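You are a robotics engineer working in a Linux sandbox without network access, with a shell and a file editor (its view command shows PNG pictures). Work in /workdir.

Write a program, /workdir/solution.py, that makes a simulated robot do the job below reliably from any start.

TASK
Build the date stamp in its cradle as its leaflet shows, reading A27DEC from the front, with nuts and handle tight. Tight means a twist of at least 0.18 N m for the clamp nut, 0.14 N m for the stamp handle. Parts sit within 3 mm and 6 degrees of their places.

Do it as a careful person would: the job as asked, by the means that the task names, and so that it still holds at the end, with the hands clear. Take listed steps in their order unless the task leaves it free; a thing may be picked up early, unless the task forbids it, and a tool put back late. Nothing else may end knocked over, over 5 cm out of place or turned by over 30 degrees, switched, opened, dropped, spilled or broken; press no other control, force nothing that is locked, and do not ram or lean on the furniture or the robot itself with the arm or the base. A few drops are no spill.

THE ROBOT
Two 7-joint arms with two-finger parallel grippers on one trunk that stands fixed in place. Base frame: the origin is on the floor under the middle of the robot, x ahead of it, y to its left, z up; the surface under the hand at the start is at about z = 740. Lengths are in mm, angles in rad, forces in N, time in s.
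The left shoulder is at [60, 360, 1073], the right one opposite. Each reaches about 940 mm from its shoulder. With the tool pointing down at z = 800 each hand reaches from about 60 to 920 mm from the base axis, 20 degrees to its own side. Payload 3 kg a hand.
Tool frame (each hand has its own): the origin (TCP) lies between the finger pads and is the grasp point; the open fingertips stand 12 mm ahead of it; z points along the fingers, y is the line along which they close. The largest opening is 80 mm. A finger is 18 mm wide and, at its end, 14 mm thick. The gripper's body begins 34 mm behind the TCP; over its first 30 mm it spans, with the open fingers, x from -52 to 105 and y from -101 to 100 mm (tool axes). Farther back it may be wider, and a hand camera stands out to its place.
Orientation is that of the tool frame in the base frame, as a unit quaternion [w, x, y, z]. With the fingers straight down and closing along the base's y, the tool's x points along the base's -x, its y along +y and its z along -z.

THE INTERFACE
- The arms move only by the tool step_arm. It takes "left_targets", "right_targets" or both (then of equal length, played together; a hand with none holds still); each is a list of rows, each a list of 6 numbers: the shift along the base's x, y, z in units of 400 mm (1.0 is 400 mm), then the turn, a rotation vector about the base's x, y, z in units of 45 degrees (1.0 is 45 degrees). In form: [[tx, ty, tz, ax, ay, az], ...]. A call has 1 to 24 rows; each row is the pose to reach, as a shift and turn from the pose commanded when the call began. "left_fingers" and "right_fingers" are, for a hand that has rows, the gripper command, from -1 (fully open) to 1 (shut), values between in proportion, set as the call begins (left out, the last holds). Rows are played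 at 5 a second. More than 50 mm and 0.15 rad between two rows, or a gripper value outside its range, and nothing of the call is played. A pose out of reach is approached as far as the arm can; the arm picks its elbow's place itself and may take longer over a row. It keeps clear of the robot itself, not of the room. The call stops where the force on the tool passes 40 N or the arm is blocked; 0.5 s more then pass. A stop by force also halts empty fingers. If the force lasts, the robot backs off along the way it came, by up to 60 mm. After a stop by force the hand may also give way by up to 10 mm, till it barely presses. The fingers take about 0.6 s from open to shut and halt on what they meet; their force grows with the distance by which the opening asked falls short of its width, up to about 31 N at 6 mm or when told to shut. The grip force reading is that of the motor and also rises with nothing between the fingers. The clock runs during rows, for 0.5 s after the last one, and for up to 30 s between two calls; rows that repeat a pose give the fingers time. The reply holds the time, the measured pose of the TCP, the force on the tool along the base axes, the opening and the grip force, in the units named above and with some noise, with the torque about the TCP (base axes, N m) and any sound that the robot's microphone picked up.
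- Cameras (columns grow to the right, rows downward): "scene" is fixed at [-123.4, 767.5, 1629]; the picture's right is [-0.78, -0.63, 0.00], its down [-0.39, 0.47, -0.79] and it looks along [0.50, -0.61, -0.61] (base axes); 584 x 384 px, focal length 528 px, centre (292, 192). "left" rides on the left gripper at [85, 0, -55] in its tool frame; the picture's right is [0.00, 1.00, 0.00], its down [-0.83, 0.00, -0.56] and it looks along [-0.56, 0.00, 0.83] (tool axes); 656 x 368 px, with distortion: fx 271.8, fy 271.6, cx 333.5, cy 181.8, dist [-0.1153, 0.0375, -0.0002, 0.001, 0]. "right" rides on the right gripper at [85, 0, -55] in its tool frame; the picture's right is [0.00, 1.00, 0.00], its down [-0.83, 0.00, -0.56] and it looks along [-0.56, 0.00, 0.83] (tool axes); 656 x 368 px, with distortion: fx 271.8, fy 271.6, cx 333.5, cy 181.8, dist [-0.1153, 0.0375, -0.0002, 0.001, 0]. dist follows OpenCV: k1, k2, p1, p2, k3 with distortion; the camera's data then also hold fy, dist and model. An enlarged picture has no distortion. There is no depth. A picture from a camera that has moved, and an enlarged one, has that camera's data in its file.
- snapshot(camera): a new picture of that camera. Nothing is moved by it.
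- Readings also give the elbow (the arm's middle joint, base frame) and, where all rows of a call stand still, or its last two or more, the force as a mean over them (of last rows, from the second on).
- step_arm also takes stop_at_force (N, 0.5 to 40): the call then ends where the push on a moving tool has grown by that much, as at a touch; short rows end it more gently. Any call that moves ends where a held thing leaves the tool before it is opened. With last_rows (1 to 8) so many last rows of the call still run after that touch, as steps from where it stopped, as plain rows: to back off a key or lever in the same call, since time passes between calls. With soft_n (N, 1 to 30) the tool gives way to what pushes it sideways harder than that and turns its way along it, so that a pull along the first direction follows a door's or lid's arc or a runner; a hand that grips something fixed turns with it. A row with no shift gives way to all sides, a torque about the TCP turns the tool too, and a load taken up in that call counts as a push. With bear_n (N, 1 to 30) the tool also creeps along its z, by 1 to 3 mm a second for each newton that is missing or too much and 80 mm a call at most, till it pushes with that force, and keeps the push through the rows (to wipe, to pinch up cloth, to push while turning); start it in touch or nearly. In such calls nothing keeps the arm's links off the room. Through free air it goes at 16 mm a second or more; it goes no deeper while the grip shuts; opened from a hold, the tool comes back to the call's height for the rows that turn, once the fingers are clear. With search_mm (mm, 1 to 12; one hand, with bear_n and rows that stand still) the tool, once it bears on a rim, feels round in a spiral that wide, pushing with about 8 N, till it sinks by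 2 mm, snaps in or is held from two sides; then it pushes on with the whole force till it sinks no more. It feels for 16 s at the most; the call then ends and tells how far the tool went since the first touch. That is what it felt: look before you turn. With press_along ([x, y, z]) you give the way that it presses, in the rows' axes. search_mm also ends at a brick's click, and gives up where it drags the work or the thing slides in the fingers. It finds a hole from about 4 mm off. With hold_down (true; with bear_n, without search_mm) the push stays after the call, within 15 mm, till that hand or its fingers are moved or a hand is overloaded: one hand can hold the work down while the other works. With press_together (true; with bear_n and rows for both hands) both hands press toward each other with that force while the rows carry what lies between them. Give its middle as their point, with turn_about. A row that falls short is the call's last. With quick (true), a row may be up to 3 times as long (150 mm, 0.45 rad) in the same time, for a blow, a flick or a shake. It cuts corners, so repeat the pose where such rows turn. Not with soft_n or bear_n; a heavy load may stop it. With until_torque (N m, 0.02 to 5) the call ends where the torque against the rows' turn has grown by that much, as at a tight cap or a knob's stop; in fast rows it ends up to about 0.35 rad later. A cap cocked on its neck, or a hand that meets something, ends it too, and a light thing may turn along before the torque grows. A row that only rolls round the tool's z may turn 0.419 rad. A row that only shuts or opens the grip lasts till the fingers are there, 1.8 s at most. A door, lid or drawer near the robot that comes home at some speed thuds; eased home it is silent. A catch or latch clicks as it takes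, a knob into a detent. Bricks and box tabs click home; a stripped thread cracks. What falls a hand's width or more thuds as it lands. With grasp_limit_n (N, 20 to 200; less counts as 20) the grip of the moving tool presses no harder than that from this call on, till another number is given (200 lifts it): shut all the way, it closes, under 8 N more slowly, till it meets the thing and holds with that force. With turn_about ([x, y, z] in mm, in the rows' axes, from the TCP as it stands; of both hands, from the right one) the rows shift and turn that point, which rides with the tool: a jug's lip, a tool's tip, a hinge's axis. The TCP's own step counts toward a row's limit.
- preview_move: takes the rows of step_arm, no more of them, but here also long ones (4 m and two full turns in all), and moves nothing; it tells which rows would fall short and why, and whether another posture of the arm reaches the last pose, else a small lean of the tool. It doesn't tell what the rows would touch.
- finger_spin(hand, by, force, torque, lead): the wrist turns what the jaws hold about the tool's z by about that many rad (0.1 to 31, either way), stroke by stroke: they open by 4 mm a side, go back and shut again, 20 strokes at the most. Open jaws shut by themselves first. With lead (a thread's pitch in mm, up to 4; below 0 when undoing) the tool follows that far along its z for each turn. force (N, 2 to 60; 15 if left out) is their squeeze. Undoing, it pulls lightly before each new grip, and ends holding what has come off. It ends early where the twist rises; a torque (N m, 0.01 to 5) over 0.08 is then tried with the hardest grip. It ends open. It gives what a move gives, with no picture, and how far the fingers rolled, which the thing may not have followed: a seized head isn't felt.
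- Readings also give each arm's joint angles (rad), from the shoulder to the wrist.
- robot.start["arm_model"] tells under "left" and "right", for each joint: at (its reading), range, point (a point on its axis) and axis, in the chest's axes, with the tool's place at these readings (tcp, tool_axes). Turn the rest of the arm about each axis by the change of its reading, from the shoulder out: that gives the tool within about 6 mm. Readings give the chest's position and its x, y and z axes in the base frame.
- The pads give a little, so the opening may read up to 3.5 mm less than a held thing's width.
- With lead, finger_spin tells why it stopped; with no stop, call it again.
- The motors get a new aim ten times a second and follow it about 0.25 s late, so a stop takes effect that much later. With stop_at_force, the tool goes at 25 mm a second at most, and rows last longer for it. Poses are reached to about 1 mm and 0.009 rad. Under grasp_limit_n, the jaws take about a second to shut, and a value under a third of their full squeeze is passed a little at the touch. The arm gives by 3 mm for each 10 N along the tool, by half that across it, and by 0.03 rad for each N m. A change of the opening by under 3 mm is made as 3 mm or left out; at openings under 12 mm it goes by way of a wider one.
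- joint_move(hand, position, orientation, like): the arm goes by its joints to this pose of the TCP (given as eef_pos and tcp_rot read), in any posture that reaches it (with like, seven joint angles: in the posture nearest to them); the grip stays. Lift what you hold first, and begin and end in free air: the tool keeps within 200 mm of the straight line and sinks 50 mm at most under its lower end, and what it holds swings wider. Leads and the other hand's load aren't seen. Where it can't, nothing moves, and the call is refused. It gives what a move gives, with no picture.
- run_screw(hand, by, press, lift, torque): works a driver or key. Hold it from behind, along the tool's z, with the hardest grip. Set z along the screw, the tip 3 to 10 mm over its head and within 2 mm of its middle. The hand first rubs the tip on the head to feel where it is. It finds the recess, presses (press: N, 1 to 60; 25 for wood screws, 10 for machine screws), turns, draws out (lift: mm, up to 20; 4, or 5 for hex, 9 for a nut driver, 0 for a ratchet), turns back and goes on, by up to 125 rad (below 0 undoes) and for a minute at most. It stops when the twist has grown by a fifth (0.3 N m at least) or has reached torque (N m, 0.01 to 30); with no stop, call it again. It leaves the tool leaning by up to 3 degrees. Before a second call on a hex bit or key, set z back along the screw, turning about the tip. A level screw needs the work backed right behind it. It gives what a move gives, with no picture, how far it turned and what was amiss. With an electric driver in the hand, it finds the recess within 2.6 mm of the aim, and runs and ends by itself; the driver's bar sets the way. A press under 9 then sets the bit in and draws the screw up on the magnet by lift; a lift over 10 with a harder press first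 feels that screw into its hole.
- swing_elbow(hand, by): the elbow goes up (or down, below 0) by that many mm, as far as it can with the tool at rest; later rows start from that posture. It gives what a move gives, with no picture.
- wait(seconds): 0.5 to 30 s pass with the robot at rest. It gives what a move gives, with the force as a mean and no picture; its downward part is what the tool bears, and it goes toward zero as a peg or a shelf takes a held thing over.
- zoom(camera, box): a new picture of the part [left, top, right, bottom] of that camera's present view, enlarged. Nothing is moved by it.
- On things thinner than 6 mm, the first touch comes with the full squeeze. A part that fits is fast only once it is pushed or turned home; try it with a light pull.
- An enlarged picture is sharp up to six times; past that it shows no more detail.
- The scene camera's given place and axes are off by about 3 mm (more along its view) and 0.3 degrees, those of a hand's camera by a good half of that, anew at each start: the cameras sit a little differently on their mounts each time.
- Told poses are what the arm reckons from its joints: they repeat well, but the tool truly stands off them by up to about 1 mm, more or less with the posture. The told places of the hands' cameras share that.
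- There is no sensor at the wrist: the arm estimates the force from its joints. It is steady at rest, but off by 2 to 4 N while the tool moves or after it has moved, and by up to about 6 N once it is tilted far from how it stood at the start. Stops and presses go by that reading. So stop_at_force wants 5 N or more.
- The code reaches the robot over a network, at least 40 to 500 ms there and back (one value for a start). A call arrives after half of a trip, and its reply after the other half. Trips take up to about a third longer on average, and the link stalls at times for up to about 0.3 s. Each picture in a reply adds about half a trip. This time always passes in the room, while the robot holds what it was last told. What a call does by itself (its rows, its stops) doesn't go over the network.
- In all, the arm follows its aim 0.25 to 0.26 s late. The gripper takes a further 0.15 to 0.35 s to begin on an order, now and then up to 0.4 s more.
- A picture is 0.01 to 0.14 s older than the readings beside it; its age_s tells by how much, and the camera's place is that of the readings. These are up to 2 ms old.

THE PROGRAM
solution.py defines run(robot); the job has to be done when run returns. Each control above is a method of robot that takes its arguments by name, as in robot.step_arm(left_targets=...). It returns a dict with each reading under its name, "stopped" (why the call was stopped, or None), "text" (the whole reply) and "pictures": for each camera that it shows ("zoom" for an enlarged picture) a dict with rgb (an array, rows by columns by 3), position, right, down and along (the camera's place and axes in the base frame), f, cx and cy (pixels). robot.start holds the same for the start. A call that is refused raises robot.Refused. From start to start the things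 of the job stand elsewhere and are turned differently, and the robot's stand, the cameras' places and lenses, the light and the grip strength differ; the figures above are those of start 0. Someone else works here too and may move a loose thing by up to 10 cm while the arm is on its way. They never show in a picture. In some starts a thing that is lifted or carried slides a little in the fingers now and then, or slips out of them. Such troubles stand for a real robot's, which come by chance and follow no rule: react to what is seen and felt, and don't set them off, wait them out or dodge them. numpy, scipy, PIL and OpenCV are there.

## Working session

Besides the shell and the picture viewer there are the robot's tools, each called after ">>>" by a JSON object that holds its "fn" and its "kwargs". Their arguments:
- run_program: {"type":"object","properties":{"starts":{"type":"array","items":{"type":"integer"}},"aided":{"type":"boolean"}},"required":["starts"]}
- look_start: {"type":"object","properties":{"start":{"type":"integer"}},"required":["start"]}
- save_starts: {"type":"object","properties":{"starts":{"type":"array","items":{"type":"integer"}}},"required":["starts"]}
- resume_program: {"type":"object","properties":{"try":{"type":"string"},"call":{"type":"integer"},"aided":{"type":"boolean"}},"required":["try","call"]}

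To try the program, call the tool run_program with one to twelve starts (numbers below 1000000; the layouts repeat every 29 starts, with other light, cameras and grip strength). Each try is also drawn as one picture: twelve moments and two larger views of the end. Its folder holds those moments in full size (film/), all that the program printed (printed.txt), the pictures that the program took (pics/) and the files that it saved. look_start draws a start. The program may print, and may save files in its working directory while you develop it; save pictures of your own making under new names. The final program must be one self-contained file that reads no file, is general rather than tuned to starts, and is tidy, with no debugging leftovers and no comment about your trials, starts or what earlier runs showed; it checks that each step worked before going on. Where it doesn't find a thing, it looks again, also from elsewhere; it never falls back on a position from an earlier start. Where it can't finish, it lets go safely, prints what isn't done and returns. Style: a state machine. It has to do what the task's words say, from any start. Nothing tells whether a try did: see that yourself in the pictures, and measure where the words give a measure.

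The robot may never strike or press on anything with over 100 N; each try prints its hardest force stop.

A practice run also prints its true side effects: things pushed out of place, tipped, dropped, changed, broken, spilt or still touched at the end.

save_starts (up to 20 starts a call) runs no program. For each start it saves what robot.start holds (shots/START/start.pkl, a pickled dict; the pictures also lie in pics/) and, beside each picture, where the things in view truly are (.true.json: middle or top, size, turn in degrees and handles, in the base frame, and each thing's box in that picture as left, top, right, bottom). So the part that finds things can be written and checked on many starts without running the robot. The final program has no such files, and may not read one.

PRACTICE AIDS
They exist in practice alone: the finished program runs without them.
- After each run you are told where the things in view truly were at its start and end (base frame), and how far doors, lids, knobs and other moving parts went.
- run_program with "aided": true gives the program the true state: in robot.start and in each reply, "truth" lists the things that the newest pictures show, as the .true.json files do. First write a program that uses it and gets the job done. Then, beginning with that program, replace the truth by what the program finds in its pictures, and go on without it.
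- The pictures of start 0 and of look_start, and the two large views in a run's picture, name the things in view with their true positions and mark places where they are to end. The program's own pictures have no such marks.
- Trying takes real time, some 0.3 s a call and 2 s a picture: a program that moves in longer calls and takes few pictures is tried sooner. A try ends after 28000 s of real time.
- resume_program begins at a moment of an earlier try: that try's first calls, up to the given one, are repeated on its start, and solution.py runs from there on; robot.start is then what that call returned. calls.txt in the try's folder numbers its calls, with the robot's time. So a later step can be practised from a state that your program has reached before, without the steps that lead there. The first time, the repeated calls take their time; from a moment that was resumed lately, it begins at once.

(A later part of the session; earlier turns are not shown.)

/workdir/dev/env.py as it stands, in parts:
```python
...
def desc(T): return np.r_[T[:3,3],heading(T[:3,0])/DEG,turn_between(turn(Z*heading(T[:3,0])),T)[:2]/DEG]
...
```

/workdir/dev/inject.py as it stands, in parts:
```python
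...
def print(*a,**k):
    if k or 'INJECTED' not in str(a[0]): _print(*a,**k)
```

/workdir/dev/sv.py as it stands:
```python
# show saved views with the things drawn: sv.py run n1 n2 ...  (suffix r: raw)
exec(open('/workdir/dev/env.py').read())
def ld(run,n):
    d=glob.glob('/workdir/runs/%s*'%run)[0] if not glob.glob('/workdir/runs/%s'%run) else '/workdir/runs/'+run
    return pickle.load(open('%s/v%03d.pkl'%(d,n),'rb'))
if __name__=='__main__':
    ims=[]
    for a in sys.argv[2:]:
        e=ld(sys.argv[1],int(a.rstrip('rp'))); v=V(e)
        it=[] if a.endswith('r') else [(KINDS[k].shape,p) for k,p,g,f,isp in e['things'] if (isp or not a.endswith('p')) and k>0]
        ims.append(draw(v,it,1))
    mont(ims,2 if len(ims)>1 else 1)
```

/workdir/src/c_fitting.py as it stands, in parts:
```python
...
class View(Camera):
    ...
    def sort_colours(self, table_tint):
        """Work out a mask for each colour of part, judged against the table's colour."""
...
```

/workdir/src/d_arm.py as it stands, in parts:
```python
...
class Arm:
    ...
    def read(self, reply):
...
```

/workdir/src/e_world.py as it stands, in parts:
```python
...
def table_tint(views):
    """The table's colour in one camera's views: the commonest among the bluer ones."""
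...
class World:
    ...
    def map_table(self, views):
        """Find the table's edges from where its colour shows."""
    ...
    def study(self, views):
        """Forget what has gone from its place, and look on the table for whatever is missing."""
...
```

>>> {"fn": "run_program", "kwargs": {"starts": [12,13,37,43,49,52,53,59,60,61,63,65]}}

```text
start 12: the program ran to its end; ended at 1028 s after 555 calls; force stops 1, the hardest at 45 N; side effects: none; picture: runs/034_start12/film.png
truly, at the start (base frame, mm): type frame middle [479.0, -228.0, 762.0], turned -121.0 degrees; letter a type middle [726.0, 250.0, 756.0], turned -80.0 degrees; figure two type middle [481.0, 44.0, 756.0], turned -49.0 degrees; figure seven type middle [710.0, 9.0, 756.0], turned -162.0 degrees; letter d type middle [536.0, 87.0, 756.0], turned 47.0 degrees; letter e type middle [694.0, 331.0, 756.0], turned 173.0 degrees; letter c type middle [582.0, 226.0, 756.0], turned 112.0 degrees; clear cover middle [484.0, -76.0, 748.0], turned -171.0 degrees; clamp nut middle [626.0, -201.0, 749.0], turned -78.0 degrees; clamp nut middle [698.0, -264.0, 749.0], turned -112.0 degrees; stamp handle middle [595.0, -394.0, 776.0], turned -114.0 degrees; figure four type middle [520.0, 220.0, 762.0], turned -90.0 degrees; figure three type middle [520.0, 260.0, 762.0], turned -90.0 degrees; figure holder middle [520.0, 240.0, 749.0], turned -90.0 degrees; letter b type middle [640.0, 280.0, 762.0], turned -90.0 degrees; letter holder middle [640.0, 240.0, 749.0], turned -90.0 degrees
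truly, at the end (base frame, mm): type frame middle [543.0, -228.0, 767.0], turned 104.0 degrees; letter a type middle [558.0, -274.0, 758.0], turned 105.0 degrees; figure two type middle [553.0, -255.0, 758.0], turned 105.0 degrees; figure seven type middle [549.0, -237.0, 758.0], turned 104.0 degrees; letter d type middle [544.0, -218.0, 758.0], turned 104.0 degrees; letter e type middle [539.0, -199.0, 758.0], turned 104.0 degrees; letter c type middle [534.0, -180.0, 758.0], turned 104.0 degrees; clear cover middle [538.0, -229.0, 781.0], turned 104.0 degrees; clamp nut middle [516.0, -159.0, 795.0], turned -57.0 degrees; clamp nut middle [698.0, -264.0, 749.0], turned -112.0 degrees; stamp handle middle [595.0, -394.0, 776.0], turned -114.0 degrees; figure three type middle [538.0, 269.0, 762.0], turned -82.0 degrees; figure four type middle [544.0, 230.0, 762.0], turned -82.0 degrees; figure holder middle [542.0, 249.0, 749.0], turned -82.0 degrees; cover rest middle [600.0, -295.0, 746.0], turned -90.0 degrees; letter b type middle [640.0, 280.0, 762.0], turned -90.0 degrees
fit the right clamp nut: the arm fell short
fit the right clamp nut: the arm fell short
fit the right clamp nut: the arm fell short
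fit the right clamp nut: the arm fell short
fit the right clamp nut: the arm fell short
fit the right clamp nut: the arm fell short
fit the right clamp nut: the arm fell short
fit the right clamp nut: the arm fell short
fit the right clamp nut: the arm fell short
fit the right clamp nut: the arm fell short
fit the right clamp nut: the arm fell short
fit the right clamp nut: the arm fell short
fit the right clamp nut: stopped in row 5 (left hand): the force on the tool passed its limit at 45 N (the readings are from after the stop); the commanded pose is now the measured one
fit the right clamp nut: the arm fell short
fit the right clamp nut: the arm fell short
Not done: fit the right clamp nut, run down the right clamp nut, fit the left clamp nut, run down the left clamp nut, tighten the left clamp nut, fit the stamp handle, run down the stamp handle, tighten the stamp handle.

start 13: the program ran to its end; ended at 2281 s after 1179 calls; force stops 0; side effects: none; picture: runs/034_start13/film.png
truly, at the start (base frame, mm): type frame middle [550.0, -121.0, 762.0], turned -97.0 degrees; letter a type middle [819.0, 91.0, 756.0], turned 164.0 degrees; figure two type middle [786.0, 209.0, 756.0], turned 112.0 degrees; figure seven type middle [520.0, 39.0, 756.0], turned -103.0 degrees; letter d type middle [489.0, -83.0, 756.0], turned -175.0 degrees; letter e type middle [815.0, -33.0, 756.0], turned -41.0 degrees; letter c type middle [558.0, 78.0, 756.0], turned -65.0 degrees; clear cover middle [684.0, -260.0, 760.0], turned 79.0 degrees; clamp nut middle [749.0, -269.0, 749.0], turned -74.0 degrees; clamp nut middle [770.0, -339.0, 749.0], turned -28.0 degrees; stamp handle middle [696.0, -468.0, 776.0], turned -116.0 degrees; figure four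 type middle [570.0, 170.0, 762.0], turned -90.0 degrees; figure three type middle [570.0, 210.0, 762.0], turned -90.0 degrees; letter holder middle [690.0, 190.0, 749.0], turned -90.0 degrees; figure holder middle [570.0, 190.0, 749.0], turned -90.0 degrees; letter b type middle [690.0, 230.0, 762.0], turned -90.0 degrees
truly, at the end (base frame, mm): type frame middle [685.0, -76.0, 782.0], turned -90.0 degrees; letter a type middle [685.0, -27.0, 772.0], turned -90.0 degrees; figure two type middle [685.0, -46.0, 772.0], turned -90.0 degrees; figure seven type middle [685.0, -66.0, 772.0], turned -90.0 degrees; letter d type middle [685.0, -85.0, 772.0], turned -90.0 degrees; letter e type middle [685.0, -105.0, 772.0], turned -90.0 degrees; letter c type middle [685.0, -124.0, 772.0], turned -90.0 degrees; clear cover middle [685.0, -76.0, 796.0], turned 90.0 degrees; clamp nut middle [685.0, -149.0, 805.0], turned -18.0 degrees; clamp nut middle [685.0, -3.0, 805.0], turned -60.0 degrees; stamp handle middle [685.0, -76.0, 832.0], turned -47.0 degrees; spray bottle middle [250.0, 660.0, 885.0], turned 90.0 degrees; figure three type middle [570.0, 210.0, 762.0], turned -90.0 degrees; figure four type middle [570.0, 170.0, 762.0], turned -90.0 degrees; figure holder middle [570.0, 190.0, 749.0], turned -90.0 degrees; cover rest middle [650.0, -345.0, 746.0], turned -90.0 degrees
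fit the type D: stopped (right hand): the held thing left the tool; the commanded pose is now the measured one
fit the type D: stopped in row 5 (left hand): the held thing left the tool; the commanded pose is now the measured one
The stamp is built.

start 37: the program ran to its end; ended at 1741 s after 892 calls; force stops 0; side effects: none; picture: runs/034_start37/film.png
truly, at the start (base frame, mm): type frame middle [862.0, -149.0, 762.0], turned 87.0 degrees; letter a type middle [687.0, 337.0, 756.0], turned -67.0 degrees; figure two type middle [623.0, 130.0, 756.0], turned -121.0 degrees; figure seven type middle [857.0, 188.0, 756.0], turned 66.0 degrees; letter d type middle [557.0, 269.0, 756.0], turned 53.0 degrees; letter e type middle [633.0, 470.0, 756.0], turned -31.0 degrees; letter c type middle [800.0, 172.0, 756.0], turned 156.0 degrees; clear cover middle [615.0, -134.0, 748.0], turned -170.0 degrees; clamp nut middle [799.0, -110.0, 749.0], turned -112.0 degrees; clamp nut middle [795.0, -235.0, 749.0], turned -64.0 degrees; stamp handle middle [780.0, -317.0, 755.0], turned 157.0 degrees; figure four type middle [620.0, 270.0, 762.0], turned -90.0 degrees; figure three type middle [620.0, 310.0, 762.0], turned -90.0 degrees; figure holder middle [620.0, 290.0, 749.0], turned -90.0 degrees; cover rest middle [700.0, -245.0, 746.0], turned -90.0 degrees; letter b type middle [740.0, 330.0, 762.0], turned -90.0 degrees
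truly, at the end (base frame, mm): type frame middle [735.0, 25.0, 782.0], turned 90.0 degrees; letter a type middle [734.0, 74.0, 772.0], turned -90.0 degrees; figure two type middle [735.0, 54.0, 772.0], turned -90.0 degrees; figure seven type middle [735.0, 35.0, 772.0], turned -90.0 degrees; letter d type middle [735.0, 15.0, 772.0], turned -89.0 degrees; letter e type middle [735.0, -4.0, 772.0], turned -89.0 degrees; letter c type middle [735.0, -24.0, 772.0], turned -89.0 degrees; clear cover middle [734.0, 25.0, 796.0], turned 90.0 degrees; clamp nut middle [735.0, 98.0, 805.0], turned 0.0 degrees; clamp nut middle [735.0, -48.0, 805.0], turned -47.0 degrees; stamp handle middle [734.0, 25.0, 832.0], turned -1.0 degrees; figure three type middle [620.0, 310.0, 762.0], turned -90.0 degrees; figure four type middle [620.0, 270.0, 762.0], turned -90.0 degrees; figure holder middle [620.0, 290.0, 749.0], turned -90.0 degrees
fit the clear cover: stopped in row 5 (left hand): the held thing left the tool; the commanded pose is now the measured one
The stamp is built.

start 43: the program ran to its end; ended at 1478 s after 716 calls; force stops 0; side effects: none; picture: runs/034_start43/film.png
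truly, at the start (base frame, mm): type frame middle [496.0, -232.0, 762.0], turned 106.0 degrees; letter a type middle [527.0, -98.0, 756.0], turned -90.0 degrees; figure two type middle [552.0, 334.0, 756.0], turned 12.0 degrees; figure seven type middle [461.0, 72.0, 756.0], turned -174.0 degrees; letter d type middle [452.0, 149.0, 756.0], turned 94.0 degrees; letter e type middle [575.0, -124.0, 756.0], turned -126.0 degrees; letter c type middle [519.0, 37.0, 756.0], turned -172.0 degrees; clear cover middle [612.0, -311.0, 760.0], turned -107.0 degrees; clamp nut middle [707.0, -238.0, 749.0], turned -58.0 degrees; clamp nut middle [792.0, -229.0, 749.0], turned -74.0 degrees; stamp handle middle [832.0, -397.0, 755.0], turned 139.0 degrees; figure three type middle [520.0, 210.0, 762.0], turned -90.0 degrees; figure four type middle [520.0, 170.0, 762.0], turned -90.0 degrees; figure holder middle [520.0, 190.0, 749.0], turned -90.0 degrees; letter b type middle [640.0, 230.0, 762.0], turned -90.0 degrees; cover rest middle [624.0, -350.0, 746.0], turned -102.0 degrees
truly, at the end (base frame, mm): type frame middle [635.0, -75.0, 782.0], turned 90.0 degrees; letter a type middle [635.0, -27.0, 772.0], turned -90.0 degrees; figure two type middle [635.0, -46.0, 772.0], turned -90.0 degrees; figure seven type middle [635.0, -66.0, 772.0], turned -90.0 degrees; letter d type middle [635.0, -85.0, 772.0], turned -90.0 degrees; letter e type middle [635.0, -105.0, 772.0], turned -90.0 degrees; letter c type middle [636.0, -124.0, 772.0], turned -90.0 degrees; clear cover middle [635.0, -75.0, 796.0], turned -90.0 degrees; clamp nut middle [635.0, -148.0, 805.0], turned -29.0 degrees; clamp nut middle [635.0, -2.0, 805.0], turned -57.0 degrees; stamp handle middle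 [635.0, -75.0, 833.0], turned -6.0 degrees; figure three type middle [520.0, 210.0, 762.0], turned -90.0 degrees; figure four type middle [520.0, 170.0, 762.0], turned -90.0 degrees; figure holder middle [520.0, 190.0, 749.0], turned -90.0 degrees; cover rest middle [624.0, -350.0, 746.0], turned -102.0 degrees; letter b type middle [640.0, 230.0, 762.0], turned -90.0 degrees
truly, parts that move: spray bottle trigger turns from 0 (shut) to 20 (open) degrees: -0 at the start, -0 to -0 on the way, -0 at the end
The stamp is built.

start 49: the program ran to its end; ended at 1482 s after 707 calls; force stops 0; side effects: none; picture: runs/034_start49/film.png
truly, at the start (base frame, mm): type frame middle [556.0, -338.0, 762.0], turned -95.0 degrees; letter a type middle [569.0, 373.0, 756.0], turned -150.0 degrees; figure two type middle [512.0, 59.0, 756.0], turned 62.0 degrees; figure seven type middle [831.0, 144.0, 756.0], turned 174.0 degrees; letter d type middle [492.0, 184.0, 756.0], turned 90.0 degrees; letter e type middle [516.0, -118.0, 756.0], turned 22.0 degrees; letter c type middle [629.0, 72.0, 756.0], turned -156.0 degrees; clear cover middle [654.0, -59.0, 760.0], turned -12.0 degrees; clamp nut middle [713.0, -277.0, 749.0], turned 179.0 degrees; clamp nut middle [761.0, -307.0, 749.0], turned 166.0 degrees; stamp handle middle [814.0, -475.0, 755.0], turned 105.0 degrees; figure four type middle [570.0, 170.0, 762.0], turned -90.0 degrees; letter b type middle [690.0, 230.0, 762.0], turned -90.0 degrees; letter holder middle [690.0, 190.0, 749.0], turned -90.0 degrees; figure three type middle [570.0, 210.0, 762.0], turned -90.0 degrees; figure holder middle [570.0, 190.0, 749.0], turned -90.0 degrees
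truly, at the end (base frame, mm): type frame middle [685.0, -75.0, 782.0], turned -90.0 degrees; letter a type middle [685.0, -26.0, 772.0], turned -90.0 degrees; figure two type middle [685.0, -46.0, 772.0], turned -90.0 degrees; figure seven type middle [685.0, -65.0, 772.0], turned -90.0 degrees; letter d type middle [685.0, -85.0, 772.0], turned -90.0 degrees; letter e type middle [685.0, -104.0, 772.0], turned -90.0 degrees; letter c type middle [685.0, -124.0, 772.0], turned -90.0 degrees; clear cover middle [685.0, -75.0, 796.0], turned -90.0 degrees; clamp nut middle [685.0, -148.0, 805.0], turned -75.0 degrees; clamp nut middle [685.0, -2.0, 805.0], turned -146.0 degrees; stamp handle middle [685.0, -75.0, 832.0], turned -163.0 degrees; spray bottle middle [250.0, 660.0, 885.0], turned 90.0 degrees; figure three type middle [570.0, 210.0, 762.0], turned -90.0 degrees; figure four type middle [570.0, 170.0, 762.0], turned -90.0 degrees; figure holder middle [570.0, 190.0, 749.0], turned -90.0 degrees; cover rest middle [650.0, -345.0, 746.0], turned -90.0 degrees
truly, parts that move: spray bottle trigger turns from 0 (shut) to 20 (open) degrees: -0 at the start, -0 to -0 on the way, -0 at the end
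The stamp is built.

start 52: the program ran to its end; ended at 718 s after 411 calls; force stops 0; side effects: none; picture: runs/034_start52/film.png
truly, at the start (base frame, mm): type frame middle [537.0, -330.0, 762.0], turned 91.0 degrees; letter a type middle [761.0, 348.0, 756.0], turned -98.0 degrees; figure two type middle [495.0, -53.0, 756.0], turned -107.0 degrees; figure seven type middle [756.0, -98.0, 756.0], turned -99.0 degrees; letter d type middle [818.0, 40.0, 756.0], turned -69.0 degrees; letter e type middle [488.0, 136.0, 756.0], turned -111.0 degrees; letter c type middle [616.0, 331.0, 756.0], turned 40.0 degrees; clear cover middle [550.0, -202.0, 748.0], turned 177.0 degrees; clamp nut middle [822.0, -175.0, 749.0], turned -147.0 degrees; clamp nut middle [728.0, -323.0, 749.0], turned 18.0 degrees; stamp handle middle [797.0, -295.0, 776.0], turned -64.0 degrees; letter b type middle [690.0, 230.0, 762.0], turned -90.0 degrees; letter holder middle [690.0, 190.0, 749.0], turned -90.0 degrees; figure four type middle [570.0, 170.0, 762.0], turned -90.0 degrees; figure three type middle [570.0, 210.0, 762.0], turned -90.0 degrees; figure holder middle [570.0, 190.0, 749.0], turned -90.0 degrees
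truly, at the end (base frame, mm): type frame middle [685.0, -75.0, 782.0], turned 90.0 degrees; letter a type middle [685.0, -26.0, 772.0], turned -90.0 degrees; figure two type middle [686.0, -46.0, 772.0], turned -90.0 degrees; figure seven type middle [686.0, -66.0, 772.0], turned -90.0 degrees; letter d type middle [685.0, -85.0, 772.0], turned -90.0 degrees; letter e type middle [621.0, -69.0, 748.0], turned -76.0 degrees; letter c type middle [616.0, 331.0, 756.0], turned 40.0 degrees; clear cover middle [550.0, -202.0, 748.0], turned 177.0 degrees; clamp nut middle [822.0, -175.0, 749.0], turned -147.0 degrees; clamp nut middle [728.0, -323.0, 749.0], turned 18.0 degrees; stamp handle middle [797.0, -295.0, 776.0], turned -64.0 degrees; figure three type middle [570.0, 210.0, 762.0], turned -90.0 degrees; figure four type middle [570.0, 170.0, 762.0], turned -90.0 degrees; figure holder middle [570.0, 190.0, 749.0], turned -90.0 degrees; cover rest middle [650.0, -345.0, 746.0], turned -90.0 degrees
fit the type E: stopped (right hand): the held thing left the tool; the commanded pose is now the measured one
fit the type E: the type cannot be taken as it lies
fit the type E: the type cannot be taken as it lies
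fit the type E: the type cannot be taken as it lies
fit the type E: the type cannot be taken as it lies
fit the type E: the type cannot be taken as it lies
fit the type E: the type cannot be taken as it lies
fit the type E: the type cannot be taken as it lies
fit the type E: the type cannot be taken as it lies
fit the type E: the type cannot be taken as it lies
fit the type E: the type cannot be taken as it lies
Not done: fit the type E, fit the type C, fit the clear cover, fit the right clamp nut, run down the right clamp nut, fit the left clamp nut, run down the left clamp nut, tighten the left clamp nut, fit the stamp handle, run down the stamp handle, tighten the stamp handle.

start 53: the program ran to its end; ended at 1491 s after 727 calls; force stops 0; side effects: none; picture: runs/034_start53/film.png
truly, at the start (base frame, mm): type frame middle [559.0, -111.0, 762.0], turned -55.0 degrees; letter a type middle [585.0, 38.0, 756.0], turned 45.0 degrees; figure two type middle [786.0, 99.0, 756.0], turned -165.0 degrees; figure seven type middle [801.0, -58.0, 756.0], turned 51.0 degrees; letter d type middle [833.0, 345.0, 756.0], turned -56.0 degrees; letter e type middle [482.0, 86.0, 756.0], turned -179.0 degrees; letter c type middle [743.0, -70.0, 756.0], turned -48.0 degrees; clear cover middle [574.0, -302.0, 758.0], turned -18.0 degrees; clamp nut middle [812.0, -225.0, 749.0], turned 39.0 degrees; clamp nut middle [770.0, -368.0, 749.0], turned 61.0 degrees; stamp handle middle [700.0, -504.0, 755.0], turned -166.0 degrees; figure four type middle [570.0, 170.0, 762.0], turned -90.0 degrees; figure three type middle [570.0, 210.0, 762.0], turned -90.0 degrees; figure holder middle [570.0, 190.0, 749.0], turned -90.0 degrees; letter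 b type middle [690.0, 230.0, 762.0], turned -90.0 degrees; letter holder middle [690.0, 190.0, 749.0], turned -90.0 degrees
truly, at the end (base frame, mm): type frame middle [685.0, -76.0, 782.0], turned -90.0 degrees; letter a type middle [685.0, -27.0, 772.0], turned -90.0 degrees; figure two type middle [685.0, -46.0, 772.0], turned -90.0 degrees; figure seven type middle [685.0, -66.0, 772.0], turned -90.0 degrees; letter d type middle [685.0, -85.0, 772.0], turned -90.0 degrees; letter e type middle [685.0, -104.0, 772.0], turned -90.0 degrees; letter c type middle [685.0, -124.0, 772.0], turned -90.0 degrees; clear cover middle [686.0, -75.0, 796.0], turned 90.0 degrees; clamp nut middle [685.0, -149.0, 805.0], turned 81.0 degrees; clamp nut middle [685.0, -3.0, 805.0], turned 60.0 degrees; stamp handle middle [686.0, -75.0, 832.0], turned -126.0 degrees; figure three type middle [570.0, 210.0, 762.0], turned -90.0 degrees; cover rest middle [618.0, -362.0, 746.0], turned -90.0 degrees; figure four type middle [570.0, 170.0, 762.0], turned -90.0 degrees; figure holder middle [570.0, 190.0, 749.0], turned -90.0 degrees
fit the left clamp nut: the nut is not as it was last seen
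The stamp is built.

start 59: the program ran to its end; ended at 1663 s after 838 calls; force stops 1, the hardest at 40 N; side effects: none; picture: runs/034_start59/film.png
truly, at the start (base frame, mm): type frame middle [583.0, -244.0, 762.0], turned -130.0 degrees; letter a type middle [658.0, 429.0, 756.0], turned -33.0 degrees; figure two type middle [538.0, 186.0, 756.0], turned -124.0 degrees; figure seven type middle [625.0, 1.0, 756.0], turned 83.0 degrees; letter d type middle [652.0, 353.0, 756.0], turned 137.0 degrees; letter e type middle [852.0, 220.0, 756.0], turned 152.0 degrees; letter c type middle [586.0, 351.0, 756.0], turned -54.0 degrees; clear cover middle [752.0, -46.0, 760.0], turned 12.0 degrees; clamp nut middle [818.0, -144.0, 749.0], turned 37.0 degrees; clamp nut middle [787.0, -227.0, 749.0], turned -159.0 degrees; stamp handle middle [785.0, -337.0, 776.0], turned -106.0 degrees; figure three type middle [620.0, 260.0, 762.0], turned -90.0 degrees; figure four type middle [620.0, 220.0, 762.0], turned -90.0 degrees; figure holder middle [620.0, 240.0, 749.0], turned -90.0 degrees; cover rest middle [700.0, -295.0, 746.0], turned -90.0 degrees; letter b type middle [740.0, 280.0, 762.0], turned -90.0 degrees
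truly, at the end (base frame, mm): type frame middle [735.0, -25.0, 782.0], turned -90.0 degrees; letter a type middle [734.0, 24.0, 772.0], turned -90.0 degrees; figure two type middle [735.0, 4.0, 772.0], turned -90.0 degrees; figure seven type middle [735.0, -16.0, 772.0], turned -90.0 degrees; letter d type middle [735.0, -35.0, 772.0], turned -90.0 degrees; letter e type middle [735.0, -54.0, 772.0], turned -90.0 degrees; letter c type middle [735.0, -74.0, 772.0], turned -90.0 degrees; clear cover middle [735.0, -25.0, 796.0], turned 91.0 degrees; clamp nut middle [735.0, 48.0, 805.0], turned -164.0 degrees; clamp nut middle [735.0, -98.0, 805.0], turned -51.0 degrees; stamp handle middle [735.0, -26.0, 832.0], turned -42.0 degrees; figure three type middle [620.0, 260.0, 762.0], turned -90.0 degrees; figure four type middle [620.0, 220.0, 762.0], turned -90.0 degrees; figure holder middle [620.0, 240.0, 749.0], turned -90.0 degrees
fit the clear cover: it did not go home
fit the clear cover: stopped in row 4 (right hand): the force on the tool passed its limit at 40 N (the readings are from after the stop); the commanded pose is now the measured one
The stamp is built.

start 60: the program ran to its end; ended at 1440 s after 675 calls; force stops 0; side effects: none; picture: runs/034_start60/film.png
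truly, at the start (base frame, mm): type frame middle [503.0, -392.0, 762.0], turned 76.0 degrees; letter a type middle [523.0, 61.0, 756.0], turned -104.0 degrees; figure two type middle [461.0, 315.0, 756.0], turned 53.0 degrees; figure seven type middle [762.0, 277.0, 756.0], turned -77.0 degrees; letter d type middle [540.0, 128.0, 756.0], turned 77.0 degrees; letter e type middle [732.0, 86.0, 756.0], turned 64.0 degrees; letter c type middle [540.0, -90.0, 756.0], turned -58.0 degrees; clear cover middle [463.0, -197.0, 748.0], turned 69.0 degrees; clamp nut middle [757.0, -186.0, 749.0], turned 160.0 degrees; clamp nut middle [671.0, -189.0, 749.0], turned -74.0 degrees; stamp handle middle [734.0, -361.0, 755.0], turned -19.0 degrees; cover rest middle [600.0, -295.0, 746.0], turned -90.0 degrees; figure four type middle [520.0, 220.0, 762.0], turned -90.0 degrees; figure three type middle [520.0, 260.0, 762.0], turned -90.0 degrees; letter b type middle [640.0, 280.0, 762.0], turned -90.0 degrees; letter holder middle [640.0, 240.0, 749.0], turned -90.0 degrees
truly, at the end (base frame, mm): type frame middle [635.0, -25.0, 782.0], turned 90.0 degrees; letter a type middle [635.0, 24.0, 772.0], turned -90.0 degrees; figure two type middle [635.0, 4.0, 772.0], turned -90.0 degrees; figure seven type middle [635.0, -15.0, 772.0], turned -90.0 degrees; letter d type middle [635.0, -35.0, 772.0], turned -90.0 degrees; letter e type middle [635.0, -54.0, 772.0], turned -89.0 degrees; letter c type middle [635.0, -74.0, 772.0], turned -90.0 degrees; clear cover middle [635.0, -25.0, 796.0], turned 90.0 degrees; clamp nut middle [635.0, 48.0, 805.0], turned -41.0 degrees; clamp nut middle [635.0, -98.0, 805.0], turned -144.0 degrees; stamp handle middle [635.0,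 -25.0, 832.0], turned 66.0 degrees; figure three type middle [520.0, 260.0, 762.0], turned -90.0 degrees; figure four type middle [520.0, 220.0, 762.0], turned -90.0 degrees; figure holder middle [520.0, 240.0, 749.0], turned -90.0 degrees; cover rest middle [600.0, -295.0, 746.0], turned -90.0 degrees; letter b type middle [640.0, 280.0, 762.0], turned -90.0 degrees
truly, parts that move: spray bottle trigger turns from 0 (shut) to 20 (open) degrees: -0 at the start, -0 to -0 on the way, -0 at the end
The stamp is built.

start 61: the program ran to its end; ended at 1583 s after 767 calls; force stops 0; side effects: none; picture: runs/034_start61/film.png
truly, at the start (base frame, mm): type frame middle [539.0, -62.0, 762.0], turned 110.0 degrees; letter a type middle [745.0, 242.0, 756.0], turned 106.0 degrees; figure two type middle [811.0, 103.0, 756.0], turned 69.0 degrees; figure seven type middle [625.0, 347.0, 756.0], turned 70.0 degrees; letter d type middle [792.0, 38.0, 756.0], turned 14.0 degrees; letter e type middle [792.0, -38.0, 756.0], turned -155.0 degrees; letter c type middle [502.0, 81.0, 756.0], turned 91.0 degrees; clear cover middle [598.0, -301.0, 757.0], turned -139.0 degrees; clamp nut middle [733.0, -174.0, 749.0], turned 169.0 degrees; clamp nut middle [632.0, -182.0, 749.0], turned -79.0 degrees; stamp handle middle [677.0, -446.0, 755.0], turned 49.0 degrees; cover rest middle [661.0, -328.0, 746.0], turned -83.0 degrees; figure four type middle [570.0, 220.0, 762.0], turned -90.0 degrees; figure three type middle [570.0, 260.0, 762.0], turned -90.0 degrees; figure holder middle [570.0, 240.0, 749.0], turned -90.0 degrees; letter b type middle [690.0, 280.0, 762.0], turned -90.0 degrees
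truly, at the end (base frame, mm): type frame middle [685.0, -25.0, 782.0], turned 90.0 degrees; letter a type middle [685.0, 23.0, 772.0], turned -90.0 degrees; figure two type middle [685.0, 4.0, 772.0], turned -90.0 degrees; figure seven type middle [685.0, -16.0, 772.0], turned -90.0 degrees; letter d type middle [685.0, -35.0, 772.0], turned -90.0 degrees; letter e type middle [685.0, -55.0, 772.0], turned -90.0 degrees; letter c type middle [685.0, -74.0, 772.0], turned -90.0 degrees; clear cover middle [686.0, -26.0, 796.0], turned -90.0 degrees; clamp nut middle [685.0, -98.0, 805.0], turned 21.0 degrees; clamp nut middle [685.0, 48.0, 805.0], turned 71.0 degrees; stamp handle middle [686.0, -26.0, 832.0], turned -132.0 degrees; figure three type middle [570.0, 260.0, 762.0], turned -90.0 degrees; figure four type middle [570.0, 220.0, 762.0], turned -90.0 degrees; figure holder middle [570.0, 240.0, 749.0], turned -90.0 degrees
The stamp is built.

start 63: the program did not end by itself; ended at 35 s after 32 calls; force stops 0; side effects: none; picture: runs/034_start63/film.png
truly, at the start (base frame, mm): type frame middle [633.0, -79.0, 762.0], turned 65.0 degrees; letter a type middle [845.0, 136.0, 756.0], turned 155.0 degrees; figure two type middle [636.0, 81.0, 756.0], turned -128.0 degrees; figure seven type middle [660.0, 153.0, 756.0], turned 32.0 degrees; letter d type middle [799.0, 202.0, 756.0], turned 51.0 degrees; letter e type middle [807.0, 263.0, 756.0], turned -94.0 degrees; letter c type middle [819.0, 324.0, 756.0], turned 163.0 degrees; clear cover middle [538.0, -247.0, 751.0], turned 173.0 degrees; clamp nut middle [787.0, -204.0, 749.0], turned -174.0 degrees; clamp nut middle [717.0, -215.0, 749.0], turned 20.0 degrees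; stamp handle middle [724.0, -303.0, 776.0], turned -91.0 degrees; cover rest middle [605.0, -258.0, 746.0], turned -113.0 degrees; figure four type middle [620.0, 270.0, 762.0], turned -90.0 degrees; figure three type middle [620.0, 310.0, 762.0], turned -90.0 degrees; figure holder middle [620.0, 290.0, 749.0], turned -90.0 degrees; letter b type middle [740.0, 330.0, 762.0], turned -90.0 degrees
truly, at the end (base frame, mm): type frame middle [633.0, -79.0, 762.0], turned 65.0 degrees; letter a type middle [845.0, 136.0, 756.0], turned 155.0 degrees; figure two type middle [636.0, 81.0, 756.0], turned -128.0 degrees; figure seven type middle [660.0, 153.0, 756.0], turned 32.0 degrees; letter d type middle [799.0, 202.0, 756.0], turned 51.0 degrees; letter e type middle [807.0, 263.0, 756.0], turned -94.0 degrees; letter c type middle [819.0, 324.0, 756.0], turned 163.0 degrees; clear cover middle [538.0, -247.0, 751.0], turned 173.0 degrees; clamp nut middle [787.0, -204.0, 749.0], turned -174.0 degrees; clamp nut middle [717.0, -215.0, 749.0], turned 20.0 degrees; stamp handle middle [724.0, -303.0, 776.0], turned -91.0 degrees; figure three type middle [620.0, 310.0, 762.0], turned -90.0 degrees; figure four type middle [620.0, 270.0, 762.0], turned -90.0 degrees; figure holder middle [620.0, 290.0, 749.0], turned -90.0 degrees; cover rest middle [605.0, -258.0, 746.0], turned -113.0 degrees

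start 65: the program ran to its end; ended at 1462 s after 740 calls; force stops 0; side effects: none; picture: runs/034_start65/film.png
truly, at the start (base frame, mm): type frame middle [586.0, -160.0, 762.0], turned -89.0 degrees; letter a type middle [591.0, 22.0, 756.0], turned -117.0 degrees; figure two type middle [560.0, 334.0, 756.0], turned -93.0 degrees; figure seven type middle [563.0, 64.0, 756.0], turned 83.0 degrees; letter d type middle [539.0, -67.0, 756.0], turned 1.0 degrees; letter e type middle [496.0, -7.0, 756.0], turned 42.0 degrees; letter c type middle [715.0, 361.0, 756.0], turned 115.0 degrees; clear cover middle [611.0, -374.0, 756.0], turned -97.0 degrees; clamp nut middle [695.0, -240.0, 749.0], turned -71.0 degrees; clamp nut middle [736.0, -337.0, 749.0], turned -150.0 degrees; stamp handle middle [859.0, -409.0, 776.0], turned -56.0 degrees; figure three type middle [570.0, 210.0, 762.0], turned -90.0 degrees; letter b type middle [690.0, 230.0, 762.0], turned -90.0 degrees; figure four type middle [570.0, 170.0, 762.0], turned -90.0 degrees; figure holder middle [570.0, 190.0, 749.0], turned -90.0 degrees; letter holder middle [690.0, 190.0, 749.0], turned -90.0 degrees
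truly, at the end (base frame, mm): type frame middle [685.0, -75.0, 782.0], turned -90.0 degrees; letter a type middle [684.0, -27.0, 772.0], turned -90.0 degrees; figure two type middle [685.0, -46.0, 772.0], turned -90.0 degrees; figure seven type middle [685.0, -66.0, 772.0], turned -90.0 degrees; letter d type middle [685.0, -85.0, 772.0], turned -90.0 degrees; letter e type middle [685.0, -105.0, 772.0], turned -90.0 degrees; letter c type middle [685.0, -124.0, 772.0], turned -90.0 degrees; clear cover middle [685.0, -76.0, 796.0], turned -90.0 degrees; clamp nut middle [685.0, -148.0, 805.0], turned -28.0 degrees; clamp nut middle [685.0, -2.0, 805.0], turned -116.0 degrees; stamp handle middle [685.0, -76.0, 832.0], turned 61.0 degrees; figure three type middle [570.0, 210.0, 762.0], turned -90.0 degrees; figure four type middle [570.0, 170.0, 762.0], turned -90.0 degrees; figure holder middle [570.0, 190.0, 749.0], turned -90.0 degrees; cover rest middle [647.0, -331.0, 746.0], turned -89.0 degrees
fit the clear cover: the cover cannot be taken as it lies
fit the right clamp nut: the nut is not as it was last seen
The stamp is built.
```

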